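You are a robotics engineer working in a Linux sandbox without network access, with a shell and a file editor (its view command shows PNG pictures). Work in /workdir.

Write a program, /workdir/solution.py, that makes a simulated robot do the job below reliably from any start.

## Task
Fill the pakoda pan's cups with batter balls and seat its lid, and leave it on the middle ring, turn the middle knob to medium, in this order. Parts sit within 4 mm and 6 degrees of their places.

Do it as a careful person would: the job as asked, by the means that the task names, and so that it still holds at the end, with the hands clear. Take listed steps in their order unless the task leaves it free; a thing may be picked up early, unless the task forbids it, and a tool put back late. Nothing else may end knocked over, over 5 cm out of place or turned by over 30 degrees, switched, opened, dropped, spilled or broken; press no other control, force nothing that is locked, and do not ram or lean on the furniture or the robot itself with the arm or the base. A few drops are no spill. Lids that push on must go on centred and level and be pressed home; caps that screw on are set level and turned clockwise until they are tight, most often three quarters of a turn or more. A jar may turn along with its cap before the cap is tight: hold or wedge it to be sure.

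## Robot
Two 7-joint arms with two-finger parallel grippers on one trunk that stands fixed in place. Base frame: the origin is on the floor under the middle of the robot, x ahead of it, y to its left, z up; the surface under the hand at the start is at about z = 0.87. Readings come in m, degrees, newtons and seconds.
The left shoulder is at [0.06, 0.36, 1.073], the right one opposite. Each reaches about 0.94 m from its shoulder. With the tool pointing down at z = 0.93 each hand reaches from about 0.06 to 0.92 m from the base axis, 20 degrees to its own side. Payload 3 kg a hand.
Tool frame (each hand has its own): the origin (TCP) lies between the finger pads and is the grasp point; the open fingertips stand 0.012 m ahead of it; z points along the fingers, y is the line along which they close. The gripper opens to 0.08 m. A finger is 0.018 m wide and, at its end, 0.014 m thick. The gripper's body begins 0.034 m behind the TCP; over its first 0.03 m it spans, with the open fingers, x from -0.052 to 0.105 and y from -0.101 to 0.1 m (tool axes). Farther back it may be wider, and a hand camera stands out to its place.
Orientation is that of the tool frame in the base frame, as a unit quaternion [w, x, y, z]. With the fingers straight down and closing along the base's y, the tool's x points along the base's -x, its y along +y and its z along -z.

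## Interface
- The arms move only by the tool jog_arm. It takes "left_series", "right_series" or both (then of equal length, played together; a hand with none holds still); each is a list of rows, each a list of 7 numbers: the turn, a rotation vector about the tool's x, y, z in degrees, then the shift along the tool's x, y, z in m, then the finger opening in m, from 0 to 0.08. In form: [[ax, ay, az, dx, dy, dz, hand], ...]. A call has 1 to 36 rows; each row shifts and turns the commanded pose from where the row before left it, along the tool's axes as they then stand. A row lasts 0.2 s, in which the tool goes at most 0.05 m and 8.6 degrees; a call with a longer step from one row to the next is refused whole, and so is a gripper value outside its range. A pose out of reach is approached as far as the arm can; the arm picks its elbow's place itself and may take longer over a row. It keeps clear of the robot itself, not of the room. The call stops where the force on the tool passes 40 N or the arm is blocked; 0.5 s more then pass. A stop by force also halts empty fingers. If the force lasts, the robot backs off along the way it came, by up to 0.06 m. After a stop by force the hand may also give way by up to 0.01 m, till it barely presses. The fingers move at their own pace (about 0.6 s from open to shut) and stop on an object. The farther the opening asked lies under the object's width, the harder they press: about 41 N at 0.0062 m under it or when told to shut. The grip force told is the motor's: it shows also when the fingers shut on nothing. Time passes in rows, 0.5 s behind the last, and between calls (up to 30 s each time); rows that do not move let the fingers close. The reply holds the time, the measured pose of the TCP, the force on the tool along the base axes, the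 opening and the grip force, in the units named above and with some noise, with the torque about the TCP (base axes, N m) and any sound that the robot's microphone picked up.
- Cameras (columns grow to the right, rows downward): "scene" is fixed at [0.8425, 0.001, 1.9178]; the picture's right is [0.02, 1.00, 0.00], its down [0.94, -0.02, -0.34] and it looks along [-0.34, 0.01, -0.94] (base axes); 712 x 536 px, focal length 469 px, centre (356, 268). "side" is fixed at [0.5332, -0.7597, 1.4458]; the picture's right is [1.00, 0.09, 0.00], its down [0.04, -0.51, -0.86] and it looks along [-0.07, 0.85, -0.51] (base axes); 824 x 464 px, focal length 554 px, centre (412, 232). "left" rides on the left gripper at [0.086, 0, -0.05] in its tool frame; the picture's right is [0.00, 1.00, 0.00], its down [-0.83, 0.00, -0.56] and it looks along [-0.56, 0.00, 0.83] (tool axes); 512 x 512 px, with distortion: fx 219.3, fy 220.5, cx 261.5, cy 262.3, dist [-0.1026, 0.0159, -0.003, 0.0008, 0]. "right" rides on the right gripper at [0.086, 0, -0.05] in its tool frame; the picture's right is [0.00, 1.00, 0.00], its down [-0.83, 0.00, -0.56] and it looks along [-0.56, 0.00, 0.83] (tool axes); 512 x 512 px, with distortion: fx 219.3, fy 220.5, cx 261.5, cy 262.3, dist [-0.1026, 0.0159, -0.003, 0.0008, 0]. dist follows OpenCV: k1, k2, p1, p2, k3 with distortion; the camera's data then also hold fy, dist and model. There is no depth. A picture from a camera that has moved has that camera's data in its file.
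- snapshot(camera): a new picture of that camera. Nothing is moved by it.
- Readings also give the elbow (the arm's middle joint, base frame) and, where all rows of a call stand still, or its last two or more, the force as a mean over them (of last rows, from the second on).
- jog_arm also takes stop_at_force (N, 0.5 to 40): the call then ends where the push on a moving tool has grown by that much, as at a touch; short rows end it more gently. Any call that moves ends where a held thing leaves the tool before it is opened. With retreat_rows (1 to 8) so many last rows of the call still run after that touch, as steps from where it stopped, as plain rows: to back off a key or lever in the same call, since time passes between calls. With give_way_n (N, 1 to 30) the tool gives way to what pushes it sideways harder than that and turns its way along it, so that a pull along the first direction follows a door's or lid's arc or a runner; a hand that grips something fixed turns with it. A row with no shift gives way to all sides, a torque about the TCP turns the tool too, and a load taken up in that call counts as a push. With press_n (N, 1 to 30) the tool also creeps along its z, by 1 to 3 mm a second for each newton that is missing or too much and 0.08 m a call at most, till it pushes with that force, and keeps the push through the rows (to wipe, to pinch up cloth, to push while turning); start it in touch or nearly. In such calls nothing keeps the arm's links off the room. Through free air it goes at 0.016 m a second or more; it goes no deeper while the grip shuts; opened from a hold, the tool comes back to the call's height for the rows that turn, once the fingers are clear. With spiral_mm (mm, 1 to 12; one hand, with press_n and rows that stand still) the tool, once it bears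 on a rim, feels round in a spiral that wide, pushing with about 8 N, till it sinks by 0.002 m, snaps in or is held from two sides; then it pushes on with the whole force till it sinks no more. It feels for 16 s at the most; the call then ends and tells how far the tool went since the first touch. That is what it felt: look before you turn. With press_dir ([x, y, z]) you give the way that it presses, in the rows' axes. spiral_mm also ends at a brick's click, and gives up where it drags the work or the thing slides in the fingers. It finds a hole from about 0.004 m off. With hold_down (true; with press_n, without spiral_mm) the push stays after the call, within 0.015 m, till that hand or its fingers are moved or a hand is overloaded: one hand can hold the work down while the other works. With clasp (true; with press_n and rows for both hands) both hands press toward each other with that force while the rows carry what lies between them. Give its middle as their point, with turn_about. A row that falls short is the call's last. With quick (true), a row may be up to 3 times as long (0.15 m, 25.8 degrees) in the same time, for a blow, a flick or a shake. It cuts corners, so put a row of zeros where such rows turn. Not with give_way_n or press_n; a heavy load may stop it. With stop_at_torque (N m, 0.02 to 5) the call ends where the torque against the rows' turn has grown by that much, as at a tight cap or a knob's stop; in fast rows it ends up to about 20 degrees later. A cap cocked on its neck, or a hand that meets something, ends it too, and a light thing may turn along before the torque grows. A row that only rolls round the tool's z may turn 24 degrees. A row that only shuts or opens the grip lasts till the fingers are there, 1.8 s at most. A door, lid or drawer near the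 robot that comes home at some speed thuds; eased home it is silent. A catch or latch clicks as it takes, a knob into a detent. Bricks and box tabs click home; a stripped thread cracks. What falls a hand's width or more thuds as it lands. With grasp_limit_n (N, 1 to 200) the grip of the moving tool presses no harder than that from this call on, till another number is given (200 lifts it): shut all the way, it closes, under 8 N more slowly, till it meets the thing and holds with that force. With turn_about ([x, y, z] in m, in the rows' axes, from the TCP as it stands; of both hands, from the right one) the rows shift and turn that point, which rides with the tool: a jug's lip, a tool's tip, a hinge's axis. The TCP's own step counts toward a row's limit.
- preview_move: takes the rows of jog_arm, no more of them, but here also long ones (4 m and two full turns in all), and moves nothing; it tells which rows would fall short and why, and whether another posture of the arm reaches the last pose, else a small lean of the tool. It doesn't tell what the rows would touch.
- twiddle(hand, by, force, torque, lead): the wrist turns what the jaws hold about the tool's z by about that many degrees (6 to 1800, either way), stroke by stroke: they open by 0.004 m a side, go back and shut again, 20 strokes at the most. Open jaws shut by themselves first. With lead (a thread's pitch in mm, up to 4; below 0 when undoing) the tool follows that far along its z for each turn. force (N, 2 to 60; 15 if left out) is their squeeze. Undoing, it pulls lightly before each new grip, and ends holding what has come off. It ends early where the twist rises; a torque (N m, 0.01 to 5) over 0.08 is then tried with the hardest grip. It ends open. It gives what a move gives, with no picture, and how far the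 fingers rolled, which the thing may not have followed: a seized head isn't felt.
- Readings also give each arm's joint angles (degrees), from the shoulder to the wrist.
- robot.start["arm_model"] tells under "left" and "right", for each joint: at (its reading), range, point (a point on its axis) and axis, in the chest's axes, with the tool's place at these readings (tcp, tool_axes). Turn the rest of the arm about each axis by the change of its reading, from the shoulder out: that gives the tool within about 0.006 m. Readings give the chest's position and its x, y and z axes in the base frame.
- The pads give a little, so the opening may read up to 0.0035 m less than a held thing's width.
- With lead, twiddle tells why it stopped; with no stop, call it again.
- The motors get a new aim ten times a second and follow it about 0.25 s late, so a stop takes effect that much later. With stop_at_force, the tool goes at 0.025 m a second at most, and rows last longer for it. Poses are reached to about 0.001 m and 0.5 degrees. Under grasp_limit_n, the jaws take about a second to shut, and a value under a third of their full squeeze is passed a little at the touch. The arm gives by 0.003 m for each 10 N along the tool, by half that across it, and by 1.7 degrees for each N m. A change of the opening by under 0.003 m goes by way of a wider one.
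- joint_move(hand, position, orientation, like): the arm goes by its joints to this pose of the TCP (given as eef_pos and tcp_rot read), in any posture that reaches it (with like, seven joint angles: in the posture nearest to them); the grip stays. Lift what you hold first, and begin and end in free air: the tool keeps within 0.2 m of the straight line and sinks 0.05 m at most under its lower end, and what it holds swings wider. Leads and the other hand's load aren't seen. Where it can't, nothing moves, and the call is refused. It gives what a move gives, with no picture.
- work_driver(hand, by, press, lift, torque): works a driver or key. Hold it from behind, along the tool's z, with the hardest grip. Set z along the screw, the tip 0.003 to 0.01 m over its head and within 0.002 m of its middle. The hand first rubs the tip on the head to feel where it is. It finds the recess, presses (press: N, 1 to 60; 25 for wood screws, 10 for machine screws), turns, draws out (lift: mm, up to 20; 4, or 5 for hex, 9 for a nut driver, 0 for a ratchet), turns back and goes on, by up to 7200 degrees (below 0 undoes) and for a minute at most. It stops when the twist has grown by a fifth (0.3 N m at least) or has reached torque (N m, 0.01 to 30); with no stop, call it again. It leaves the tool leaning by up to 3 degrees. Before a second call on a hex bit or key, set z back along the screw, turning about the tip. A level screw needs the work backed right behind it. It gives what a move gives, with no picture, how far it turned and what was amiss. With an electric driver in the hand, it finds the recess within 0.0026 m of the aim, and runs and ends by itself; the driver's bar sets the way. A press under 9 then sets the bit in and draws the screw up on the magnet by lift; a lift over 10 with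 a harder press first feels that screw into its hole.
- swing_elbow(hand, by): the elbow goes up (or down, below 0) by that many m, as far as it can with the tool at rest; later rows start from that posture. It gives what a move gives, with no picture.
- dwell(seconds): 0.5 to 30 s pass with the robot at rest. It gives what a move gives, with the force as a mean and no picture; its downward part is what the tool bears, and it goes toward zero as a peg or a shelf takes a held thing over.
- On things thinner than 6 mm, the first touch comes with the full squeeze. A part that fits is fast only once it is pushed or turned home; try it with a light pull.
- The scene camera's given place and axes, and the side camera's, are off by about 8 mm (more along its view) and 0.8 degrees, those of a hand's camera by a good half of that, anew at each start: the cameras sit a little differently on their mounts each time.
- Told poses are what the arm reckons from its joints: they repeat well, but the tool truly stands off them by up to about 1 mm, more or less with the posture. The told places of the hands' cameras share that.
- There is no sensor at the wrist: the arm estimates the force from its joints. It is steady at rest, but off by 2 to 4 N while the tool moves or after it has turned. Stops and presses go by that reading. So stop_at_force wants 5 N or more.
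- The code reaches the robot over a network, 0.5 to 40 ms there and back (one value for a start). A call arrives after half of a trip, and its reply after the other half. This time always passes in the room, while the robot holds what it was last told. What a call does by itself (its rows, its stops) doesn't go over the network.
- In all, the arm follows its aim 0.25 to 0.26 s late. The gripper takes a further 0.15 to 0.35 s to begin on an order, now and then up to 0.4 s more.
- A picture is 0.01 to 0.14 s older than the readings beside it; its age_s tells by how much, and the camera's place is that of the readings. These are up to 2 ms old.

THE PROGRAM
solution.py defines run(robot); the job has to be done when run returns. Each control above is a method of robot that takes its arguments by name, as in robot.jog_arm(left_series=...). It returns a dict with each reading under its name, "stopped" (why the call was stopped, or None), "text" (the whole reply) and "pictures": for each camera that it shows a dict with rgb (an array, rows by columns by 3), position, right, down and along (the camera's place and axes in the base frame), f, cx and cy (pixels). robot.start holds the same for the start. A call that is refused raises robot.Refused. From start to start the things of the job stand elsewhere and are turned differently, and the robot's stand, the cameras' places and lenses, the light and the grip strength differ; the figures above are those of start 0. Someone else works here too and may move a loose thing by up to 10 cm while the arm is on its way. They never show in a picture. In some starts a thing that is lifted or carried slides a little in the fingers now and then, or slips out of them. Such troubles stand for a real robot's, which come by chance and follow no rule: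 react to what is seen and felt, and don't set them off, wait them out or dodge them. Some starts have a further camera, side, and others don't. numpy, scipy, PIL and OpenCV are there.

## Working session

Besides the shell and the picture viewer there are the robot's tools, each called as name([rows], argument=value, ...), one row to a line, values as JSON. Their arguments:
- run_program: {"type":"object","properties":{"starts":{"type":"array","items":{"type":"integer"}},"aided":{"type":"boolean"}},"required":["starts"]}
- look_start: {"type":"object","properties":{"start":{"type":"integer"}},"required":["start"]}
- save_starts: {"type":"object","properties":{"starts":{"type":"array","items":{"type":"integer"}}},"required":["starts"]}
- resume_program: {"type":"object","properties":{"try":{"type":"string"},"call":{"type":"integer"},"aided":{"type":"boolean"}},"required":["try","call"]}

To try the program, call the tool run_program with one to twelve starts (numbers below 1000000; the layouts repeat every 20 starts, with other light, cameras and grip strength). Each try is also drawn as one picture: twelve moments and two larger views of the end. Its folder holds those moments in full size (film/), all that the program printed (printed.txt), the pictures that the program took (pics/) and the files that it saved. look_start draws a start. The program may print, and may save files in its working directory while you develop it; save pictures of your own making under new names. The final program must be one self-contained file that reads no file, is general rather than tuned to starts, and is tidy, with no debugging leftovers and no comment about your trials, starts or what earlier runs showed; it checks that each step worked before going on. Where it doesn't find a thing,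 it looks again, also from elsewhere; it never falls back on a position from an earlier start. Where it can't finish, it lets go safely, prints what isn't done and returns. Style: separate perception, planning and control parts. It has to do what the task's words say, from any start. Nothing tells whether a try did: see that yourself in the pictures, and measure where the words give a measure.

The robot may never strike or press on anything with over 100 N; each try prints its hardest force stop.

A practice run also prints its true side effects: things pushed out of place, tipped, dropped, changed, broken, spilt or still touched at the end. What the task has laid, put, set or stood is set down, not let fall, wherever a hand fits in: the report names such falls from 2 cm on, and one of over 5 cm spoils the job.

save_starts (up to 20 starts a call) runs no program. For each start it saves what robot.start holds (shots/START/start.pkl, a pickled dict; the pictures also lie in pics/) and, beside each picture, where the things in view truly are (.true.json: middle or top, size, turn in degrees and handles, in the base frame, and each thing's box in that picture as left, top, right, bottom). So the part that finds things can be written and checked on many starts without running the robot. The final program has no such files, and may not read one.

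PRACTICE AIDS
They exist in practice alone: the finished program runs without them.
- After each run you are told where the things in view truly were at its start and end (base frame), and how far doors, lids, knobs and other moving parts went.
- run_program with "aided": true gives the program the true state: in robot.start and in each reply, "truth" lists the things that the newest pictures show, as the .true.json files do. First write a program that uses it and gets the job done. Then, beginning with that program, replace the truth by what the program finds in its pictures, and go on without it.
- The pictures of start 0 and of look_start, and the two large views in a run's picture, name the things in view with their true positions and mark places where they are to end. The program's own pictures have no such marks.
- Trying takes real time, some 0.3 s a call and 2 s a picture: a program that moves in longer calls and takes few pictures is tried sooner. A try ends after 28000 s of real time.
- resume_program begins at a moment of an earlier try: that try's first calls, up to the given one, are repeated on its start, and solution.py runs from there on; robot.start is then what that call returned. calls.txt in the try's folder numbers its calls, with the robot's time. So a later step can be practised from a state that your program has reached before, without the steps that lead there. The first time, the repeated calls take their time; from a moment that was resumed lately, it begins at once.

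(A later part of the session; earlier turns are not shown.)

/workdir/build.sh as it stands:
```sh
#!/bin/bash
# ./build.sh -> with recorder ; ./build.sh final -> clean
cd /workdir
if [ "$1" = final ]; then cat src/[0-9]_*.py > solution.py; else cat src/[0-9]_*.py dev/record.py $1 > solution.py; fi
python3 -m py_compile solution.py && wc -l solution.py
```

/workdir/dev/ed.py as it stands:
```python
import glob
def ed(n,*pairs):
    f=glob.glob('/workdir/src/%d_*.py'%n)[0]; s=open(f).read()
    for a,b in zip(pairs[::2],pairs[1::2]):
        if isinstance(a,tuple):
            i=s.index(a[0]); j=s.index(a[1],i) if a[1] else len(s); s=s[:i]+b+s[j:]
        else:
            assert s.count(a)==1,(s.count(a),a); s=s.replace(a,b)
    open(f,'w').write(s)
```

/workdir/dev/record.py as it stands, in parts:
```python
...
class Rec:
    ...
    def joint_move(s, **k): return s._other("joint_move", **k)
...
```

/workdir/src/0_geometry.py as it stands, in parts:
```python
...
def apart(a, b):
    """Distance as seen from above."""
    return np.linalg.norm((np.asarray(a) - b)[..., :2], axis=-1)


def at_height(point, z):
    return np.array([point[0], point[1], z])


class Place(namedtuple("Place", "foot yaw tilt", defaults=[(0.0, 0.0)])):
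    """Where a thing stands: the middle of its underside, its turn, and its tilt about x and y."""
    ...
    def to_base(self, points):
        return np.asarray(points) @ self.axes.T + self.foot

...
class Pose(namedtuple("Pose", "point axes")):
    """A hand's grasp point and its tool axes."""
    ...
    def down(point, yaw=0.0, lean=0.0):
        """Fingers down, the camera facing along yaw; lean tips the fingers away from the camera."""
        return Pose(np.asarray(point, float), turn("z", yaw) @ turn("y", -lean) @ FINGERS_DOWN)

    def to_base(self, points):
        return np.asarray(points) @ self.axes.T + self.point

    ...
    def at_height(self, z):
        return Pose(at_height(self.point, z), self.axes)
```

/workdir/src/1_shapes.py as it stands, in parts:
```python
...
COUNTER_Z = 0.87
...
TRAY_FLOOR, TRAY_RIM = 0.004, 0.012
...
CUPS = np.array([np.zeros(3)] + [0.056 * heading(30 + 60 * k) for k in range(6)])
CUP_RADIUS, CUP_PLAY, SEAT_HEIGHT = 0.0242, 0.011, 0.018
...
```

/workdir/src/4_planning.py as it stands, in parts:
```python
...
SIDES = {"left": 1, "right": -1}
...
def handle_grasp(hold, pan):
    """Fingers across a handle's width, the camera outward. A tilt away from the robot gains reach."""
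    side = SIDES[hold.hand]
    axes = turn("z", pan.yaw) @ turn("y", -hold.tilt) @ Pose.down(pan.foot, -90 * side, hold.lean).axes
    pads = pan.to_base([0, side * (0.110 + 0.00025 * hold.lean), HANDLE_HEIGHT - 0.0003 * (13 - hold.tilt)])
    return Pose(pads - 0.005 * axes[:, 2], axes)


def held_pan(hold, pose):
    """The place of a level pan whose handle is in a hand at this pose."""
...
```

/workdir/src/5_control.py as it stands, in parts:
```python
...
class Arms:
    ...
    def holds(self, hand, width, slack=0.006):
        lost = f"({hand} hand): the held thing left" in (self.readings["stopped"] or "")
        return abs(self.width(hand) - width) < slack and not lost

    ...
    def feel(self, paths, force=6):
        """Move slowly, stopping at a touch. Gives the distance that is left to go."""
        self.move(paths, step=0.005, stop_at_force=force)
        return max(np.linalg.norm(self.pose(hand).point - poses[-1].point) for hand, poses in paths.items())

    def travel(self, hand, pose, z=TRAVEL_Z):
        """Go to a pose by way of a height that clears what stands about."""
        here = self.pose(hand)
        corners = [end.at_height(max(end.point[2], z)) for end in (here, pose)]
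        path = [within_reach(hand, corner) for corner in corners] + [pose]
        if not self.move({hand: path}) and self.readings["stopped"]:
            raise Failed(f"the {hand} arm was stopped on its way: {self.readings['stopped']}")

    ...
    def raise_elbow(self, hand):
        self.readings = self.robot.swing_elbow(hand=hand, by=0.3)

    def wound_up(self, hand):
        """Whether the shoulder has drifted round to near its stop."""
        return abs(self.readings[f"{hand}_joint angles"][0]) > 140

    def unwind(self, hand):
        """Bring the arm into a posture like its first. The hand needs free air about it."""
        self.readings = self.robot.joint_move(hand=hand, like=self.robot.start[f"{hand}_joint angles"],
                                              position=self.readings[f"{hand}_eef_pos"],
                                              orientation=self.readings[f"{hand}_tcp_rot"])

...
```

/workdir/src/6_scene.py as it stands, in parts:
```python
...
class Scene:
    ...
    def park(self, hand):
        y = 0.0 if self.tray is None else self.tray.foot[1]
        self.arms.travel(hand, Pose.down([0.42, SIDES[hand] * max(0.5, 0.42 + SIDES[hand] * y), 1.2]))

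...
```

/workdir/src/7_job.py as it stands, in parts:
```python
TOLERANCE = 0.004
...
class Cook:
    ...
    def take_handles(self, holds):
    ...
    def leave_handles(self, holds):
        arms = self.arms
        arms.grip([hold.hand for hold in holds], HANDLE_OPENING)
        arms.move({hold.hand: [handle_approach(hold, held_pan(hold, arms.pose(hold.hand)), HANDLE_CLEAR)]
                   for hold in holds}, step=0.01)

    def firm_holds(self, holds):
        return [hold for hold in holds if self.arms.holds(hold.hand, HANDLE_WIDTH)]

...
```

```bash
cd /workdir/dev && cp -r ../src ../v/src_before_tuck && python3 - <<'E'
from ed import ed
ed(5, ('    def raise_elbow', '    def _rows'), '''    def wound_up(self, hand):
        """Whether the shoulder has drifted round to near its stop."""
        return abs(self.readings[f"{hand}_joint angles"][0]) > 140

    def take_posture(self, hand, pose, joints):
        """Go to a pose in free air, in the posture nearest to these joint angles. Tells whether there was a way."""
        x, y, z, w = Rotation.from_matrix(pose.axes).as_quat().tolist()
        try:
            self.readings = self.robot.joint_move(hand=hand, position=pose.point.tolist(), orientation=[w, x, y, z],
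                                                  like=list(joints))
        except self.robot.Refused:
            return False
        return not self.readings["stopped"]

''')
ed(4, 'TRAVEL_Z = COUNTER_Z + 0.16\n', 'TRAVEL_Z, FREE_AIR_Z = COUNTER_Z + 0.16, COUNTER_Z + 0.22\n',
   'CAMERA = np.array', 'ELBOW_IN = (-20, -20, 60, 150, 0, 30, -60)\nCAMERA = np.array')
ed(6, '''                self.park(hand)
                self.arms.unwind(hand)
''', '''                self.park(hand)
''',
'''    def park(self, hand):
        y = 0.0 if self.tray is None else self.tray.foot[1]
        self.arms.travel(hand, Pose.down([0.42, SIDES[hand] * max(0.5, 0.42 + SIDES[hand] * y), 1.2]))
''', '''    def park(self, hand):
        """Take a hand out of the other's way and view; a wound-up arm is unwound there."""
        y = 0.0 if self.tray is None else self.tray.foot[1]
        pose = Pose.down([0.42, SIDES[hand] * max(0.5, 0.42 + SIDES[hand] * y), COUNTER_Z + 0.33])
        self.arms.travel(hand, pose)
        if self.arms.wound_up(hand) and self.arms.pose(hand).point[2] > FREE_AIR_Z:
            self.arms.take_posture(hand, pose, self.robot.start[f"{hand}_joint angles"])
''',
'# ======================================================================================== the job', '# ====================================================================================== the scene')
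ed(7, 'TOLERANCE = 0.004\n', '# ======================================================================================== the job\n\nTOLERANCE = 0.004\n',
'4 * [0.0032] + 4 * [TOLERANCE] + 12 * [CUP_PLAY]', '5 * [0.0029] + 4 * [TOLERANCE] + 12 * [CUP_PLAY]',
'''        """Tells whether the pan came to the hob. If it slips over the tray, it is set down there."""
''', '''        """Tells whether the pan came near the ring. If a slipped handle isn't regained, the pan is set down."""
''',
'''        if not self.take_handles(holds):
            return False
        for _ in range(4):
''', '''        arms.take_posture("right", handle_grasp(holds[1], start).at_height(FREE_AIR_Z), ELBOW_IN)
        if not self.take_handles(holds):
            return False
        for _ in range(4):
''',
'            arms.raise_elbow(hold.hand)\n', '',
('''        for hold in self.firm_holds(holds):
            scene.pan = held_pan''', '    def regain_handle'), '''        self.lower_pan(holds)
        return apart(scene.pan.foot, scene.ring) < 0.1

    def lower_pan(self, holds):
        """Let the pan down onto the hob or the tray with whichever hands still hold it, and let go."""
        arms, scene, firm = self.arms, self.scene, self.firm_holds(holds)
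        pan = held_pan(firm[0], arms.pose(firm[0].hand)) if firm else scene.pan
        z = scene.ring[2] if pan.foot[0] > scene.ring[0] - 0.2 else scene.tray.foot[2] + TRAY_FLOOR
        scene.pan = Place(at_height(pan.foot, z), pan.yaw)
        if firm:
            arms.feel({hold.hand: [handle_grasp(hold, scene.pan)] for hold in firm}, force=14)
        self.leave_handles(holds)

''')
ed(0, '''hand cameras show), planning (where the hands go), control (how they get there) and the job.
''', '''hand cameras show), planning (where the hands go), control (how they get there), the scene (where
the cameras are taken to keep track of the things) and the job.
''')
E
cd .. && ./build.sh && awk 'length>120{print FILENAME": "FNR": "length}' src/*.py; python3 - <<'E'
import re,glob
s=''.join(open(f).read() for f in sorted(glob.glob('/workdir/src/*.py')))
for n in sorted(set(re.findall(r'\b[A-Z][A-Z_]{2,}\b',s))|set(re.findall(r'def (\w+)',s))):
    if len(re.findall(r'\b'+n+r'\b',s))<2: print('unused',n)
E
python3 -m pyflakes --version; python3 -m flake8 --version
```

```text
1491 solution.py
src/3_finders.py: 148: 121
unused CC_STAT_AREA
unused FILLED
unused INTER_CUBIC
unused MORPH_ELLIPSE
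unused TERM_CRITERIA_COUNT
unused run
python3.13: No module named pyflakes
python3.13: No module named flake8
```

```bash
cd /workdir/dev && python3 - <<'E'
from ed import ed
ed(3,'''    return [cup for cup, middle in enumerate(pan.to_base(CUPS)) if all(apart(ball, middle) > CUP_PLAY for ball in balls)]
''','''    middles = pan.to_base(CUPS)
    return [cup for cup, middle in enumerate(middles) if all(apart(ball, middle) > CUP_PLAY for ball in balls)]
''')
E
cd .. && ./build.sh
```

```text
1492 solution.py
```

run_program(starts=[105,107,114,110,116,111])

```text
start 105: the program ran to its end; ended at 425 s after 209 calls; force stops 0; side effects: none; picture: runs/022_start105/film.png
truly, at the start (base frame, m): middle ring top [0.844, 0.004, 0.916], turned -90.0 degrees; pakoda pan middle [0.406, 0.013, 0.888], turned -91.0 degrees; batter ball middle [0.365, -0.171, 0.888], turned -91.0 degrees; batter ball middle [0.489, -0.16, 0.888], turned 168.0 degrees; batter ball middle [0.47, -0.388, 0.884], turned 164.0 degrees; batter ball middle [0.4, -0.237, 0.888], turned 68.0 degrees; batter ball middle [0.317, -0.391, 0.884], turned -3.0 degrees; batter ball middle [0.489, -0.316, 0.888], turned -144.0 degrees; batter ball middle [0.411, -0.378, 0.884], turned 116.0 degrees; glass lid middle [0.412, 0.268, 0.904], turned -91.0 degrees; middle knob middle [0.588, -0.206, 0.904], turned to 0.0 degrees (shut 0.0, open 160.0); front left knob middle [0.588, -0.05, 0.904], turned to 160.0 degrees (shut 0.0, open 160.0); back right knob middle [0.588, -0.284, 0.904], turned to 0.0 degrees (shut 0.0, open 160.0); long steel tray middle [0.406, 0.013, 0.876], turned -91.0 degrees; front right knob middle [0.588, -0.362, 0.904], turned to 0.0 degrees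 (shut 0.0, open 160.0); pakoda middle [0.698, 0.198, 0.933], turned 43.0 degrees
truly, at the end (base frame, m): middle ring top [0.844, 0.004, 0.916], turned -90.0 degrees; pakoda pan middle [0.843, 0.003, 0.93], turned -91.0 degrees; batter ball middle [0.841, 0.003, 0.935], turned -86.0 degrees; batter ball middle [0.89, 0.032, 0.935], turned -161.0 degrees; batter ball middle [0.843, -0.052, 0.935], turned 178.0 degrees; batter ball middle [0.844, 0.058, 0.935], turned 136.0 degrees; batter ball middle [0.892, -0.024, 0.935], turned -113.0 degrees; batter ball middle [0.794, 0.034, 0.935], turned -177.0 degrees; batter ball middle [0.794, -0.024, 0.935], turned 40.0 degrees; glass lid middle [0.842, 0.004, 0.967], turned -89.0 degrees; middle knob middle [0.588, -0.206, 0.904], turned to 128.9 degrees (shut 0.0, open 160.0); paper towel middle [0.415, -0.62, 0.87], its own corners [[0.308, -0.539, 0.871], [0.334, -0.727, 0.87], [0.522, -0.701, 0.87], [0.496, -0.513, 0.87]], 100% lying open; front right knob middle [0.588, -0.362, 0.904], turned to 0.0 degrees (shut 0.0, open 160.0); back right knob middle [0.588, -0.284, 0.904], turned to 0.0 degrees (shut 0.0, open 160.0); large steel plate middle [0.69, -0.6, 0.882], turned -90.0 degrees; batter bowl middle [0.68, 0.705, 0.911], turned -90.0 degrees
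truly, parts that move: middle knob turns from 0 (shut) to 160 (open) degrees: 0 at the start, 0 to 128.9 on the way, 128.9 at the end; front left knob turns from 0 (shut) to 160 (open) degrees: 160 at the start, 160 to 160 on the way, 160 at the end; back right knob turns from 0 (shut) to 160 (open) degrees: 0 at the start, 0 to 0 on the way, 0 at the end; front right knob turns from 0 (shut) to 160 (open) degrees: 0 at the start, 0 to 0 on the way, 0 at the end; back left knob turns from 0 (shut) to 160 (open) degrees: 0 at the start, 0 to 0 on the way, 0 at the end
calls 209 pictures 55 t 424.7

start 107: the program ran to its end; ended at 354 s after 175 calls; force stops 0; side effects: none; picture: runs/022_start107/film.png
truly, at the start (base frame, m): middle ring top [0.844, -0.046, 0.916], turned -90.0 degrees; pakoda pan middle [0.414, -0.003, 0.888], turned -89.0 degrees; batter ball middle [0.381, -0.188, 0.888], turned -89.0 degrees; batter ball middle [0.505, -0.166, 0.888], turned 157.0 degrees; batter ball middle [0.327, -0.426, 0.884], turned -171.0 degrees; batter ball middle [0.324, -0.194, 0.888], turned -14.0 degrees; batter ball middle [0.515, -0.274, 0.888], turned 43.0 degrees; batter ball middle [0.374, -0.347, 0.888], turned 135.0 degrees; batter ball middle [0.461, -0.432, 0.884], turned -113.0 degrees; glass lid middle [0.409, 0.252, 0.904], turned -89.0 degrees; middle knob middle [0.588, -0.256, 0.904], turned to 0.0 degrees (shut 0.0, open 160.0); pakoda middle [0.698, 0.148, 0.933], turned 43.0 degrees; pakoda middle [0.688, 0.194, 0.933], turned 82.0 degrees; frying pan middle [0.704, 0.124, 0.948], turned -114.0 degrees; pakoda middle [0.734, 0.176, 0.932], turned 129.0 degrees; pakoda middle [0.712, 0.236, 0.932], turned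 -27.0 degrees
truly, at the end (base frame, m): middle ring top [0.844, -0.046, 0.916], turned -90.0 degrees; pakoda pan middle [0.843, -0.045, 0.93], turned -89.0 degrees; batter ball middle [0.841, -0.045, 0.935], turned -78.0 degrees; batter ball middle [0.89, -0.015, 0.935], turned -170.0 degrees; batter ball middle [0.892, -0.071, 0.935], turned 139.0 degrees; batter ball middle [0.843, 0.011, 0.935], turned 75.0 degrees; batter ball middle [0.795, -0.019, 0.935], turned 13.0 degrees; batter ball middle [0.797, -0.073, 0.935], turned 76.0 degrees; batter ball middle [0.843, -0.102, 0.935], turned -42.0 degrees; glass lid middle [0.843, -0.046, 0.967], turned -89.0 degrees; middle knob middle [0.588, -0.256, 0.904], turned to 129.7 degrees (shut 0.0, open 160.0); front right knob middle [0.588, -0.412, 0.904], turned to 0.0 degrees (shut 0.0, open 160.0); paper towel middle [0.415, -0.67, 0.87], its own corners [[0.308, -0.589, 0.871], [0.334, -0.777, 0.87], [0.522, -0.751, 0.87], [0.496, -0.563, 0.87]], 100% lying open; back right knob middle [0.588, -0.334, 0.904], turned to 0.0 degrees (shut 0.0, open 160.0); batter bowl middle [0.68, 0.655, 0.911], turned -90.0 degrees; large steel plate middle [0.69, -0.65, 0.882], turned -90.0 degrees
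truly, parts that move: middle knob turns from 0 (shut) to 160 (open) degrees: 0 at the start, 0 to 129.7 on the way, 129.7 at the end; front right knob turns from 0 (shut) to 160 (open) degrees: 0 at the start, 0 to 0 on the way, 0 at the end; back right knob turns from 0 (shut) to 160 (open) degrees: 0 at the start, 0 to 0 on the way, 0 at the end; front left knob turns from 0 (shut) to 160 (open) degrees: 160 at the start, 160 to 160 on the way, 160 at the end; back left knob turns from 0 (shut) to 160 (open) degrees: 0 at the start, 0 to 0 on the way, 0 at the end; top pan drawer slides from 0 (shut) to 475 (open) mm: 0 at the start, 0 to 0 on the way, 0 at the end
calls 175 pictures 50 t 354.3

start 114: the program ran to its end; ended at 396 s after 195 calls; force stops 0; side effects: none; picture: runs/022_start114/film.png
truly, at the start (base frame, m): middle ring top [0.844, -0.046, 0.916], turned -90.0 degrees; pakoda pan middle [0.408, -0.039, 0.888], turned -89.0 degrees; batter ball middle [0.375, -0.225, 0.888], turned -89.0 degrees; batter ball middle [0.447, -0.224, 0.888], turned -36.0 degrees; batter ball middle [0.494, -0.364, 0.888], turned 116.0 degrees; batter ball middle [0.317, -0.436, 0.884], turned 9.0 degrees; batter ball middle [0.446, -0.441, 0.884], turned 11.0 degrees; batter ball middle [0.425, -0.294, 0.888], turned 158.0 degrees; batter ball middle [0.318, -0.203, 0.888], turned -14.0 degrees; glass lid middle [0.404, 0.216, 0.904], turned -89.0 degrees; middle knob middle [0.588, -0.256, 0.904], turned to 0.0 degrees (shut 0.0, open 160.0); pakoda middle [0.698, 0.148, 0.933], turned 43.0 degrees; long steel tray middle [0.408, -0.039, 0.876], turned -89.0 degrees; pakoda middle [0.688, 0.194, 0.933], turned 82.0 degrees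; front left knob middle [0.588, -0.1, 0.904], turned to 160.0 degrees (shut 0.0, open 160.0); frying pan middle [0.704, 0.124, 0.948], turned -114.0 degrees
truly, at the end (base frame, m): middle ring top [0.844, -0.046, 0.916], turned -90.0 degrees; pakoda pan middle [0.843, -0.046, 0.93], turned -89.0 degrees; batter ball middle [0.841, 0.009, 0.935], turned -20.0 degrees; batter ball middle [0.842, -0.045, 0.935], turned 38.0 degrees; batter ball middle [0.795, -0.073, 0.935], turned -173.0 degrees; batter ball middle [0.89, -0.072, 0.935], turned -104.0 degrees; batter ball middle [0.844, -0.102, 0.935], turned 22.0 degrees; batter ball middle [0.795, -0.017, 0.935], turned 110.0 degrees; batter ball middle [0.891, -0.017, 0.935], turned 17.0 degrees; glass lid middle [0.842, -0.046, 0.967], turned -89.0 degrees; middle knob middle [0.588, -0.256, 0.904], turned to 129.2 degrees (shut 0.0, open 160.0); front right knob middle [0.588, -0.412, 0.904], turned to 0.0 degrees (shut 0.0, open 160.0); paper towel middle [0.415, -0.67, 0.87], its own corners [[0.308, -0.589, 0.871], [0.334, -0.777, 0.87], [0.522, -0.751, 0.87], [0.496, -0.563, 0.87]], 100% lying open; back right knob middle [0.588, -0.334, 0.904], turned to 0.0 degrees (shut 0.0, open 160.0); batter bowl middle [0.68, 0.655, 0.911], turned -90.0 degrees; large steel plate middle [0.69, -0.65, 0.882], turned -90.0 degrees
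truly, parts that move: middle knob turns from 0 (shut) to 160 (open) degrees: 0 at the start, 0 to 129.2 on the way, 129.2 at the end; front left knob turns from 0 (shut) to 160 (open) degrees: 160 at the start, 160 to 160 on the way, 160 at the end; front right knob turns from 0 (shut) to 160 (open) degrees: 0 at the start, 0 to 0 on the way, 0 at the end; back right knob turns from 0 (shut) to 160 (open) degrees: 0 at the start, 0 to 0 on the way, 0 at the end; back left knob turns from 0 (shut) to 160 (open) degrees: 0 at the start, 0 to 0 on the way, 0 at the end
calls 195 pictures 55 t 396.3

start 110: the program ran to its end; ended at 413 s after 201 calls; force stops 0; side effects: none; picture: runs/022_start110/film.png
truly, at the start (base frame, m): middle ring top [0.844, 0.104, 0.916], turned -90.0 degrees; pakoda pan middle [0.404, 0.113, 0.888], turned -88.0 degrees; batter ball middle [0.374, -0.074, 0.888], turned -88.0 degrees; batter ball middle [0.48, -0.199, 0.888], turned 145.0 degrees; batter ball middle [0.343, -0.14, 0.888], turned 18.0 degrees; batter ball middle [0.475, -0.117, 0.888], turned -69.0 degrees; batter ball middle [0.356, -0.29, 0.884], turned -69.0 degrees; batter ball middle [0.487, -0.282, 0.884], turned -62.0 degrees; batter ball middle [0.504, -0.061, 0.888], turned -96.0 degrees; glass lid middle [0.394, 0.367, 0.904], turned -88.0 degrees; middle knob middle [0.588, -0.106, 0.904], turned to 0.0 degrees (shut 0.0, open 160.0); pakoda middle [0.698, 0.298, 0.933], turned 43.0 degrees; frying pan middle [0.704, 0.274, 0.948], turned -114.0 degrees; pakoda middle [0.734, 0.326, 0.932], turned 129.0 degrees; pakoda middle [0.688, 0.344, 0.933], turned 82.0 degrees; pakoda middle [0.784, 0.31, 0.932], turned -42.0 degrees
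truly, at the end (base frame, m): middle ring top [0.844, 0.104, 0.916], turned -90.0 degrees; pakoda pan middle [0.844, 0.104, 0.93], turned -100.0 degrees; batter ball middle [0.842, 0.104, 0.935], turned -92.0 degrees; batter ball middle [0.792, 0.084, 0.935], turned 125.0 degrees; batter ball middle [0.802, 0.14, 0.935], turned -42.0 degrees; batter ball middle [0.853, 0.158, 0.935], turned -9.0 degrees; batter ball middle [0.887, 0.068, 0.935], turned 166.0 degrees; batter ball middle [0.832, 0.046, 0.935], turned -67.0 degrees; batter ball middle [0.895, 0.123, 0.935], turned -75.0 degrees; glass lid middle [0.844, 0.102, 0.967], turned -101.0 degrees; middle knob middle [0.588, -0.106, 0.904], turned to 129.5 degrees (shut 0.0, open 160.0); paper towel middle [0.415, -0.52, 0.87], its own corners [[0.308, -0.439, 0.871], [0.334, -0.627, 0.87], [0.522, -0.601, 0.87], [0.496, -0.413, 0.87]], 100% lying open; front right knob middle [0.588, -0.262, 0.904], turned to 0.0 degrees (shut 0.0, open 160.0); pakoda middle [0.712, 0.386, 0.932], turned -27.0 degrees; large steel plate middle [0.69, -0.5, 0.882], turned -90.0 degrees; pakoda middle [0.688, 0.344, 0.933], turned 82.0 degrees
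truly, parts that move: middle knob turns from 0 (shut) to 160 (open) degrees: 0 at the start, 0 to 129.5 on the way, 129.5 at the end; front left knob turns from 0 (shut) to 160 (open) degrees: 160 at the start, 160 to 160 on the way, 160 at the end; back left knob turns from 0 (shut) to 160 (open) degrees: 0 at the start, 0 to 0 on the way, 0 at the end; back right knob turns from 0 (shut) to 160 (open) degrees: 0 at the start, 0 to 0 on the way, 0 at the end; front right knob turns from 0 (shut) to 160 (open) degrees: 0 at the start, 0 to 0 on the way, 0 at the end
calls 201 pictures 53 t 412.9
  !! 159 move_pan/carry_pan/lead_pan {'stopped': 'stopped in row 11 (right hand): the held thing left the tool; the commanded pose

start 116: the program ran to its end; ended at 369 s after 182 calls; force stops 0; side effects: none; picture: runs/022_start116/film.png
truly, at the start (base frame, m): middle ring top [0.794, 0.104, 0.916], turned -90.0 degrees; pakoda pan middle [0.364, 0.159, 0.888], turned -91.0 degrees; batter ball middle [0.326, -0.025, 0.888], turned -91.0 degrees; batter ball middle [0.391, -0.085, 0.888], turned 128.0 degrees; batter ball middle [0.277, -0.077, 0.888], turned 107.0 degrees; batter ball middle [0.457, -0.091, 0.888], turned 62.0 degrees; batter ball middle [0.449, -0.284, 0.884], turned -60.0 degrees; batter ball middle [0.3, -0.159, 0.888], turned 168.0 degrees; batter ball middle [0.362, -0.144, 0.888], turned 105.0 degrees; glass lid middle [0.366, 0.414, 0.904], turned -91.0 degrees; middle knob middle [0.538, -0.106, 0.904], turned to 0.0 degrees (shut 0.0, open 160.0); back right knob middle [0.538, -0.184, 0.904], turned to 0.0 degrees (shut 0.0, open 160.0); front right knob middle [0.538, -0.262, 0.904], turned to 0.0 degrees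 (shut 0.0, open 160.0); small burner cap middle [0.683, -0.158, 0.906], turned -90.0 degrees; back left knob middle [0.538, -0.028, 0.904], turned to 0.0 degrees (shut 0.0, open 160.0); pakoda middle [0.648, 0.298, 0.933], turned 43.0 degrees
truly, at the end (base frame, m): middle ring top [0.794, 0.104, 0.916], turned -90.0 degrees; pakoda pan middle [0.793, 0.105, 0.93], turned -90.0 degrees; batter ball middle [0.792, 0.104, 0.935], turned -82.0 degrees; batter ball middle [0.842, 0.133, 0.935], turned 138.0 degrees; batter ball middle [0.792, 0.161, 0.935], turned -164.0 degrees; batter ball middle [0.746, 0.131, 0.935], turned 31.0 degrees; batter ball middle [0.84, 0.076, 0.935], turned -110.0 degrees; batter ball middle [0.791, 0.05, 0.935], turned -156.0 degrees; batter ball middle [0.744, 0.077, 0.935], turned 114.0 degrees; glass lid middle [0.793, 0.105, 0.967], turned -90.0 degrees; middle knob middle [0.538, -0.106, 0.904], turned to 129.0 degrees (shut 0.0, open 160.0); paper towel middle [0.365, -0.52, 0.87], its own corners [[0.258, -0.439, 0.871], [0.284, -0.627, 0.87], [0.472, -0.601, 0.87], [0.446, -0.413, 0.87]], 100% lying open; large steel plate middle [0.64, -0.5, 0.882], turned -90.0 degrees; front right knob middle [0.538, -0.262, 0.904], turned to 0.0 degrees (shut 0.0, open 160.0); pakoda middle [0.662, 0.386, 0.932], turned -27.0 degrees; pakoda middle [0.638, 0.344, 0.933], turned 82.0 degrees
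truly, parts that move: middle knob turns from 0 (shut) to 160 (open) degrees: 0 at the start, 0 to 129 on the way, 129 at the end; back right knob turns from 0 (shut) to 160 (open) degrees: 0 at the start, 0 to 0 on the way, 0 at the end; front right knob turns from 0 (shut) to 160 (open) degrees: 0 at the start, 0 to 0 on the way, 0 at the end; back left knob turns from 0 (shut) to 160 (open) degrees: 0 at the start, 0 to 0 on the way, 0 at the end; front left knob turns from 0 (shut) to 160 (open) degrees: 160 at the start, 160 to 160 on the way, 160 at the end
calls 182 pictures 51 t 369.3

start 111: the program ran to its end; ended at 406 s after 205 calls; force stops 0; side effects: none; picture: runs/022_start111/film.png
truly, at the start (base frame, m): middle ring top [0.794, 0.054, 0.916], turned -90.0 degrees; pakoda pan middle [0.343, 0.08, 0.888], turned -91.0 degrees; batter ball middle [0.305, -0.104, 0.888], turned -91.0 degrees; batter ball middle [0.411, -0.116, 0.888], turned 85.0 degrees; batter ball middle [0.255, -0.185, 0.888], turned 4.0 degrees; batter ball middle [0.258, -0.33, 0.884], turned -14.0 degrees; batter ball middle [0.457, -0.339, 0.884], turned -7.0 degrees; batter ball middle [0.371, -0.208, 0.888], turned -36.0 degrees; batter ball middle [0.327, -0.327, 0.884], turned -167.0 degrees; glass lid middle [0.347, 0.335, 0.904], turned -91.0 degrees; middle knob middle [0.538, -0.156, 0.904], turned to 0.0 degrees (shut 0.0, open 160.0); front right knob middle [0.538, -0.312, 0.904], turned to 0.0 degrees (shut 0.0, open 160.0); front left knob middle [0.538, 0.0, 0.904], turned to 160.0 degrees (shut 0.0, open 160.0); back right knob middle [0.538, -0.234, 0.904], turned to 0.0 degrees (shut 0.0, open 160.0); pakoda middle [0.648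, 0.248, 0.933], turned 43.0 degrees; long steel tray middle [0.343, 0.08, 0.876], turned -91.0 degrees
truly, at the end (base frame, m): middle ring top [0.794, 0.054, 0.916], turned -90.0 degrees; pakoda pan middle [0.794, 0.054, 0.93], turned -90.0 degrees; batter ball middle [0.793, 0.053, 0.935], turned -84.0 degrees; batter ball middle [0.843, 0.082, 0.935], turned 95.0 degrees; batter ball middle [0.796, 0.11, 0.935], turned 93.0 degrees; batter ball middle [0.796, -0.001, 0.935], turned 84.0 degrees; batter ball middle [0.843, 0.025, 0.935], turned -88.0 degrees; batter ball middle [0.745, 0.081, 0.935], turned -85.0 degrees; batter ball middle [0.746, 0.026, 0.935], turned 160.0 degrees; glass lid middle [0.794, 0.055, 0.967], turned -90.0 degrees; middle knob middle [0.538, -0.156, 0.904], turned to 129.6 degrees (shut 0.0, open 160.0); paper towel middle [0.365, -0.57, 0.87], its own corners [[0.258, -0.489, 0.871], [0.284, -0.677, 0.87], [0.472, -0.651, 0.87], [0.446, -0.463, 0.87]], 100% lying open; front right knob middle [0.538, -0.312, 0.904], turned to 0.0 degrees (shut 0.0, open 160.0); large steel plate middle [0.64, -0.55, 0.882], turned -90.0 degrees; pakoda middle [0.662, 0.336, 0.932], turned -27.0 degrees; pakoda middle [0.638, 0.294, 0.933], turned 82.0 degrees
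truly, parts that move: middle knob turns from 0 (shut) to 160 (open) degrees: 0 at the start, 0 to 129.7 on the way, 129.6 at the end; front right knob turns from 0 (shut) to 160 (open) degrees: 0 at the start, 0 to 0 on the way, 0 at the end; front left knob turns from 0 (shut) to 160 (open) degrees: 160 at the start, 160 to 160 on the way, 160 at the end; back right knob turns from 0 (shut) to 160 (open) degrees: 0 at the start, 0 to 0 on the way, 0 at the end; back left knob turns from 0 (shut) to 160 (open) degrees: 0 at the start, 0 to 0 on the way, 0 at the end; top pan drawer slides from 0 (shut) to 475 (open) mm: 0 at the start, 0 to 0 on the way, 0 at the end
calls 205 pictures 56 t 406.3
  !! 109 fill_cups/bring_balls/place_ball/feel {'stopped': "stopped in row 4 (right hand): the force on the tool changed by as muc
```

```bash
cd /workdir && ls runs/022_start110 runs/022_start110/film; sed -n '/take_posture/,$p' runs/022_start110/log.txt | grep -v '^       \[\]' | cut -c1-170 | head -50; grep -h take_posture runs/022*/log.txt | cut -c1-200; grep -B6 -A6 '!!' runs/022_start111/log.txt | cut -c1-260
```

```text
runs/022_start110:
calls.txt
film
film.png
log.txt
pics
printed.txt
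shots.pkl
solution.py

runs/022_start110/film:
00_0s.png
01_20s.png
02_51s.png
03_70s.png
04_90s.png
05_118s.png
06_145s.png
07_190s.png
08_232s.png
09_281s.png
10_353s.png
11_413s.png
154 291.7 move_pan/carry_pan/take_posture/joint_move right [3.9, 51.0, 66.9, 79.0, -27.7, 95.8, 49.6] > [8.4, -19.3, 32.7, 137.7, 32.2, 46.4, -72.9] [0.4102, -0.0025, 1.0
155 294.0 move_pan/carry_pan/take_handles/travel right 7 [0.4044, -0.0029, 0.9709] F [-0.6, -0.6, 0.1] w 0.0644 0.1
156 298.1 move_pan/carry_pan/take_handles/travel left 18 [0.3934, 0.2198, 0.9704] F [-1.3, 1.0, 0.6] w 0.064 0.0
157 302.2 move_pan/carry_pan/take_handles/feel left 18 [0.399, 0.2206, 0.8962] F [-0.8, 0.1, 2.7] w 0.064 0.1
157 302.2 move_pan/carry_pan/take_handles/feel right 18 [0.4102, -0.0022, 0.8955] F [1.7, 2.1, 0.0] w 0.0644 0.1
158 303.9 move_pan/carry_pan/take_handles/grip left 1 [0.399, 0.2206, 0.8962] F [-0.6, -0.2, 3.6] w 0.0526 23.7
158 303.9 move_pan/carry_pan/take_handles/grip right 1 [0.4102, -0.0023, 0.8956] F [1.2, 2.4, 0.1] w 0.0526 24.0
159 306.5 move_pan/carry_pan/lead_pan left 36 [0.4109, 0.1397, 0.932] F [0.7, -2.2, -3.4] w 0.0523 22.5
159 306.5 move_pan/carry_pan/lead_pan right 36 [0.409, -0.0828, 0.9306] F [0.6, 1.1, -0.5] w 0.0 18.7
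  !! 159 move_pan/carry_pan/lead_pan {'stopped': 'stopped in row 11 (right hand): the held thing left the tool; the commanded pose is now the measured one', 'stopped in r
160 309.0 move_pan/carry_pan/lower_pan/feel left 10 [0.4112, 0.1408, 0.8969] F [1.5, 2.0, 0.2] w 0.0526 23.9
161 311.1 move_pan/carry_pan/lower_pan/leave_handles/grip left 1 [0.4111, 0.1408, 0.8969] F [-1.1, 1.0, -1.2] w 0.0644 0.0
161 311.1 move_pan/carry_pan/lower_pan/leave_handles/grip right 1 [0.409, -0.0828, 0.9305] F [0.6, 0.5, 0.2] w 0.064 0.0
162 312.9 move_pan/carry_pan/lower_pan/leave_handles left 6 [0.4068, 0.1408, 0.931] F [0.0, 2.2, -0.9] w 0.0644 0.0
162 312.9 move_pan/carry_pan/lower_pan/leave_handles right 6 [0.4056, -0.0827, 0.9649] F [-0.1, 2.1, -0.7] w 0.064 0.0
163 317.2 move_pan/park/travel left 19 [0.4221, 0.5315, 1.2005] F [-0.3, -2.3, -0.9] w 0.0644 0.0
164 321.1 move_pan/find_pan/travel right 17 [0.4561, 0.0505, 1.0222] F [7.2, 2.9, 0.3] w 0.064 0.1
165 PIC 46 move_pan/find_pan
    refine COVERED_PAN [0.4119 0.0345 0.8736] -0.1 [0.86] 
    refine LID_BAND [0.4119 0.0328 0.8946] 0.0 [0.98] 
    lid_is_seated True
    plan_route [array([0.4119, 0.0345, 0.8856]), array([ 0.4239, -0.0617,  0.9356]), array([ 0.7285, -0.0617,  0.9356]), array([0.8385, 0.0983, 0.9356]), array([0.8385, 0
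166 324.6 move_pan/carry_pan/take_posture/joint_move right [5.2, 27.2, 44.9, 95.5, -6.7, 86.9, 32.0] > [8.0, -28.0, 25.0, 145.6, 34.8, 49.9, -79.2] [0.4111, -0.0822, 1.08
167 326.5 move_pan/carry_pan/take_handles/travel right 7 [0.4043, -0.0829, 0.9708] F [0.9, 2.2, -0.6] w 0.064 0.0
168 330.6 move_pan/carry_pan/take_handles/travel left 18 [0.4046, 0.1413, 0.9709] F [-1.3, -1.2, -0.4] w 0.0644 0.1
169 334.7 move_pan/carry_pan/take_handles/feel left 18 [0.4123, 0.1409, 0.8966] F [1.3, 0.6, -0.1] w 0.0644 0.1
169 334.7 move_pan/carry_pan/take_handles/feel right 18 [0.4116, -0.0822, 0.8961] F [0.4, 0.7, 0.7] w 0.064 0.0
170 336.3 move_pan/carry_pan/take_handles/grip left 1 [0.4124, 0.1411, 0.8967] F [0.3, 0.3, 0.8] w 0.0526 24.4
170 336.3 move_pan/carry_pan/take_handles/grip right 1 [0.4114, -0.0823, 0.896] F [0.1, 0.8, -1.2] w 0.0526 24.3
171 344.1 move_pan/carry_pan/lead_pan left 36 [0.7135, 0.0435, 0.9575] F [-0.8, 1.8, -4.4] w 0.0526 23.5
171 344.1 move_pan/carry_pan/lead_pan right 36 [0.6937, -0.1786, 0.9583] F [-0.7, 0.2, -4.8] w 0.0526 24.3
172 348.9 move_pan/carry_pan/lead_pan left 22 [0.8479, 0.2035, 0.9481] F [-0.7, 4.2, -4.5] w 0.0523 22.4
172 348.9 move_pan/carry_pan/lead_pan right 22 [0.8275, -0.0189, 0.9471] F [1.1, -0.5, -4.8] w 0.0526 23.2
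173 351.1 move_pan/carry_pan/lead_pan left 8 [0.8469, 0.2034, 0.9413] F [1.9, 2.7, 3.2] w 0.0523 22.3
173 351.1 move_pan/carry_pan/lead_pan right 8 [0.8265, -0.0188, 0.9397] F [2.9, 1.2, 1.4] w 0.0526 23.8
174 353.4 move_pan/carry_pan/leave_handles/grip left 1 [0.8467, 0.2031, 0.9418] F [0.4, 0.4, -0.5] w 0.0644 0.1
174 353.4 move_pan/carry_pan/leave_handles/grip right 1 [0.8256, -0.0193, 0.9394] F [-0.5, 0.4, -1.1] w 0.0636 0.0
175 355.1 move_pan/carry_pan/leave_handles left 6 [0.8438, 0.2034, 0.9734] F [0.3, 0.8, 0.7] w 0.0644 0.0
175 355.1 move_pan/carry_pan/leave_handles right 6 [0.8242, -0.0175, 0.9712] F [0.0, 0.9, -1.6] w 0.0636 0.0
176 359.5 move_pan/park/travel left 19 [0.4212, 0.5337, 1.2] F [0.9, 0.1, -0.2] w 0.0644 0.1
177 362.8 move_pan/centre_pan/find_pan_on_hob/travel right 14 [0.716, 0.0477, 1.1347] F [3.7, 1.3, -1.1] w 0.0636 0.0
178 PIC 47 move_pan/centre_pan/find_pan_on_hob
    refine COVERED_PAN [0.8369 0.0964 0.9156] -5.0 [0.72] 
    support_shift [0. 0. 0.]
    refine LID_BAND [0.8376 0.0961 0.9366] 0.0 [0.94] 
    lid_is_seated True
    plan_slide (Hold(hand='right', lean=20, tilt=5), Place(foot=array([0.8448, 0.1032, 0.9156]), yaw=np.float64(-10.0312378890794), tilt=(0.0, 0.0)))
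179 366.8 move_pan/centre_pan/take_handles/travel right 13 [0.8141, -0.022, 1.0124] F [-0.2, 1.3, 0.0] w 0.0636 0.0
180 371.1 move_pan/centre_pan/take_handles/feel right 19 [0.8267, -0.0199, 0.9387] F [0.1, -1.5, -0.9] w 0.0636 0.0
181 372.7 move_pan/centre_pan/take_handles/grip right 1 [0.8267, -0.0199, 0.9388] F [0.6, -0.7, -1.1] w 0.0526 24.0
174 335.7 move_pan/carry_pan/take_posture/joint_move right [47.5, 18.0, -6.5, 99.3, 10.5, 86.5, 18.0] > [8.1, -31.6, 23.5, 148.6, 35.0, 50.5, -78.7] [0.4035, -0.1008, 1.0899] None
140 259.8 move_pan/carry_pan/take_posture/joint_move right [61.3, 18.2, -24.0, 100.9, 14.2, 87.1, 13.0] > [2.8, -30.9, 24.7, 147.2, 36.4, 53.5, -86.4] [0.4161, -0.1187, 1.0895] None
154 291.7 move_pan/carry_pan/take_posture/joint_move right [3.9, 51.0, 66.9, 79.0, -27.7, 95.8, 49.6] > [8.4, -19.3, 32.7, 137.7, 32.2, 46.4, -72.9] [0.4102, -0.0025, 1.09] None
166 324.6 move_pan/carry_pan/take_posture/joint_move right [5.2, 27.2, 44.9, 95.5, -6.7, 86.9, 32.0] > [8.0, -28.0, 25.0, 145.6, 34.8, 49.9, -79.2] [0.4111, -0.0822, 1.0895] None
170 314.9 move_pan/carry_pan/take_posture/joint_move right [3.0, 29.1, 55.7, 99.1, -8.0, 83.9, 41.8] > [17.4, -31.8, 25.2, 147.7, 35.5, 52.9, -68.0] [0.3426, -0.0378, 1.0903] None
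160 303.6 move_pan/carry_pan/take_posture/joint_move right [45.4, 11.7, -8.3, 108.2, 8.9, 84.3, 13.7] > [-1.5, -35.8, 23.7, 150.2, 37.8, 57.5, -91.9] [0.4093, -0.1569, 1.0899] None
147 278.9 move_pan/carry_pan/take_posture/joint_move right [17.9, 43.7, 51.1, 76.7, -15.1, 92.1, 47.3] > [14.1, -18.8, 34.1, 136.7, 32.4, 47.9, -60.7] [0.362, 0.0415, 1.0898] None
105 191.0 fill_cups/bring_balls/pick_ball/take_ball/grip right 1 [0.2856, -0.4213, 0.8925] F [0.8, 2.3, 2.1] w 0.0316 6.6
106 197.5 fill_cups/bring_balls/place_ball/carry right 30 [0.3447, 0.1295, 0.9411] F [-2.8, 5.3, 3.0] w 0.0316 6.8
107 PIC 34 fill_cups/bring_balls/place_ball
    refine PAN [0.3448 0.0795 0.8735] -1.0 [0.76] 
108 199.2 fill_cups/bring_balls/place_ball right 5 [0.3437, 0.0231, 0.9408] F [-0.9, 7.7, 0.5] w 0.0316 6.8
109 200.6 fill_cups/bring_balls/place_ball/feel right 8 [0.3439, 0.024, 0.928] F [0.0, -3.4, 2.4] w 0.0316 7.4
  !! 109 fill_cups/bring_balls/place_ball/feel {'stopped': "stopped in row 4 (right hand): the force on the tool changed by as much as was asked; the commanded pose now lies on the row's line, as far along as the tool got", 'stopped in row 4 (right hand)': "th
110 201.5 fill_cups/bring_balls/place_ball/grip right 1 [0.3439, 0.024, 0.928] F [0.1, -3.8, 2.6] w 0.0405 0.0
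111 202.6 fill_cups/bring_balls/place_ball right 3 [0.3439, 0.0232, 0.9402] F [-1.5, -2.4, 0.7] w 0.0405 0.0
112 206.3 fill_cups/bring_balls/pick_ball/travel right 16 [0.5195, -0.3122, 1.0275] F [0.0, -3.6, 1.3] w 0.0486 0.0
113 PIC 35 fill_cups/bring_balls/pick_ball
114 208.4 fill_cups/bring_balls/pick_ball right 7 [0.4565, -0.3366, 0.9513] F [0.0, -2.5, 3.7] w 0.0486 0.0
115 PIC 36 fill_cups/bring_balls/pick_ball
```

View /workdir/runs/022_start110/film.png

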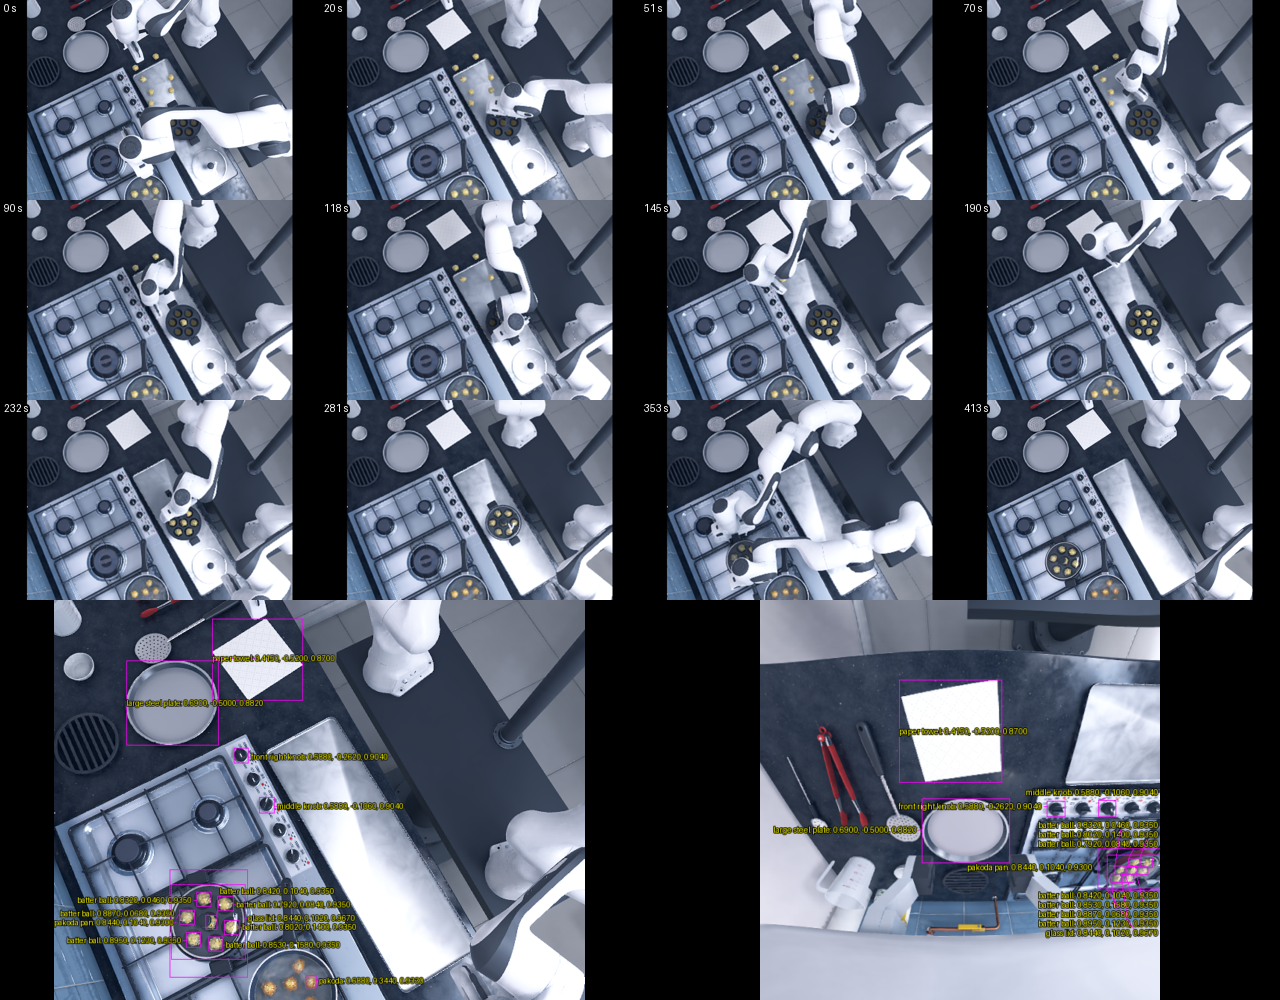

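```bash
cd /workdir && python3 - <<'E'
import glob,re
n=0
for f in sorted(glob.glob('runs/0[12]*/log.txt')):
    L=[l for l in open(f).read().split('\n') if re.match(r'\d+ \d',l) or '!!' in l]
    n+=sum('/feel' in l and '!!' not in l for l in L)
    for i,l in enumerate(L):
        if '!!' in l and 'changed by as much' in l:
            k=l.split()[1]
            cur=[x for x in L[:i] if x.startswith(k+' ')]
            prev=[x for x in L[:i] if not x.startswith(k+' ') and '!!' not in x][-1]
            print(f[5:16], re.sub(r'^\d+ \S+ ','',cur[-1])[-105:-13],'| before',prev[prev.index('['):prev.index(' w ')])
print(n)
E
```

```text
011_start0/ seat_lid/put_lid/feel left 8 [0.3891, 0.0973, 0.9527] F [0.8, -1.1, -2.5]  | before [0.3878, 0.0969, 0.9718] F [-1.1, -0.6, -2.3]
011_start0/ seat_lid/put_lid/feel left 8 [0.391, 0.0971, 0.9541] F [0.0, -0.5, -2.2]  | before [0.3899, 0.0969, 0.9722] F [-0.6, 0.4, -1.2]
011_start0/ seat_lid/put_lid/feel left 8 [0.3913, 0.0962, 0.9532] F [-0.3, -0.5, -3.8]  | before [0.3912, 0.0962, 0.9725] F [0.3, -0.4, -2.2]
011_start0/ seat_lid/put_lid/feel left 8 [0.3911, 0.0971, 0.9546] F [-1.2, -1.1, -2.0]  | before [0.3903, 0.0974, 0.9725] F [0.1, 1.8, -1.5]
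011_start0/ seat_lid/put_lid/feel left 8 [0.3917, 0.0965, 0.9542] F [-0.2, 0.6, -1.7]  | before [0.3907, 0.0969, 0.9725] F [-0.5, -1.3, -2.4]
011_start0/ seat_lid/put_lid/feel left 8 [0.3924, 0.0967, 0.9543] F [1.1, -0.7, -1.7]  | before [0.3917, 0.0978, 0.9724] F [0.0, -0.1, -2.6]
011_start17 seat_lid/put_lid/feel left 8 [0.399, 0.1191, 0.9492] F [1.6, -0.5, -2.1] | before [0.3981, 0.1193, 0.9714] F [-0.4, 1.9, -1.2]
011_start17 seat_lid/put_lid/feel left 8 [0.3949, 0.1182, 0.9621] F [0.2, 0.1, -3.2]  | before [0.3952, 0.118, 0.9731] F [-0.5, 0.4, -2.7]
011_start17 seat_lid/put_lid/feel left 8 [0.4016, 0.1204, 0.9514] F [0.8, -0.3, -0.9] | before [0.4007, 0.1209, 0.9726] F [-1.4, 0.8, -3.5]
011_start17 seat_lid/put_lid/feel left 8 [0.3954, 0.1169, 0.9619] F [0.4, 0.1, -1.5]  | before [0.3951, 0.117, 0.9727] F [-0.1, 0.7, -2.2]
011_start17 seat_lid/put_lid/feel left 8 [0.4003, 0.1214, 0.9479] F [0.7, -1.6, -3.0]  | before [0.4, 0.1236, 0.9719] F [-1.0, 0.8, -2.0]
011_start17 seat_lid/put_lid/feel left 8 [0.3968, 0.1186, 0.9627] F [-1.2, -0.3, -2.6]  | before [0.3963, 0.1187, 0.9718] F [0.9, 0.6, -1.8]
015_start14 seat_lid/put_lid/feel left 8 [0.4108, -0.0415, 0.9573] F [-1.0, -1.0, -0.9]  | before [0.41, -0.0418, 0.9747] F [-0.1, 0.4, -2.1]
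015_start16 seat_lid/put_lid/feel left 8 [0.3656, 0.1608, 0.9478] F [1.9, -0.9, -0.7]  | before [0.3653, 0.1611, 0.9755] F [-0.7, 1.9, -3.6]
015_start20 seat_lid/put_lid/feel left 9 [0.3887, 0.0953, 0.9472] F [-0.5, -1.4, -2.9]  | before [0.3883, 0.096, 0.9766] F [0.8, 1.4, -1.3]
015_start31 fill_cups/pick_ball/feel right 15 [0.4553, -0.337, 0.8927] F [0.7, -0.3, 1.2] | before [0.4545, -0.3362, 0.9517] F [-0.2, -1.7, -0.9]
017_start15 move_pan/take_handles/feel right 11 [0.4113, -0.0418, 0.9391] F [0.3, -0.3, -0.1 | before [0.3738, 0.1817, 0.9715] F [-0.9, -3.6, -0.5]
017_start15 move_pan/carry_pan/feel right 29 [0.3612, 0.0276, 0.9284] F [-0.7, 1.4, -1. | before [0.3611, 0.0256, 1.0249] F [0.4, -0.7, 0.6]
017_start15 move_pan/carry_pan/feel right 29 [0.3613, 0.0257, 0.9286] F [0.5, 0.8, 0. | before [0.3589, 0.0263, 1.0261] F [0.0, -1.1, -0.8]
017_start7/ seat_lid/put_lid/feel left 9 [0.4133, 0.0009, 0.9527] F [-0.9, -1.6, -1.4] | before [0.4136, 0.0016, 0.9741] F [0.0, 2.2, -4.5]
018_start11 ps/bring_balls/pick_ball/take_ball/feel right 15 [0.4567, -0.336, 0.8928] F [-3.0, -1.1, 1.3 | before [0.4563, -0.3369, 0.9512] F [1.0, 2.3, 0.8]
018_start12 move_pan/carry_pan/regain_handle/feel right 30 [0.7519, -0.2343, 0.9426] F [-0.1, 0.6, 1.9] | before [0.7361, -0.2333, 1.0072] F [-1.8, -0.9, -0.5]
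018_start16 move_pan/carry_pan/regain_handle/feel left 30 [0.5398, 0.0552, 0.951] F [-1.1, -0.9, 0.5] | before [0.5395, 0.0536, 0.9935] F [-0.2, 0.8, -0.5]
018_start5/ move_pan/carry_pan/regain_handle/feel left 30 [0.8074, 0.0366, 0.9522] F [0.2, 0.1, 2.2] | before [0.8029, 0.0346, 0.9942] F [-0.2, 0.0, -2.5]
018_start9/ move_pan/carry_pan/regain_handle/feel right 30 [0.5119, -0.2756, 0.9559] F [0.7, -2.3, 2.0] | before [0.5117, -0.2728, 0.9924] F [0.8, 0.4, -0.9]
020_start14 seat_lid/put_lid/feel left 8 [0.4111, -0.0423, 0.9585] F [-1.0, -0.9, -0.7]  | before [0.4106, -0.042, 0.9751] F [1.1, 1.0, -1.3]
020_start7/ seat_lid/put_lid/feel left 8 [0.4142, -0.0015, 0.9515] F [-0.4, -0.2, -0.6] | before [0.4141, -0.0005, 0.9748] F [0.5, 1.1, -3.7]
020_start9/ move_pan/carry_pan/regain_handle/feel right 30 [0.5247, -0.2743, 0.9521] F [0.1, -1.5, 2.7] | before [0.5241, -0.2733, 0.9949] F [1.6, 1.7, -1.1]
022_start11 fill_cups/bring_balls/place_ball/feel right 8 [0.3439, 0.024, 0.928] F [0.0, -3.4, 2.4] | before [0.3437, 0.0231, 0.9408] F [-0.9, 7.7, 0.5]
1392
```

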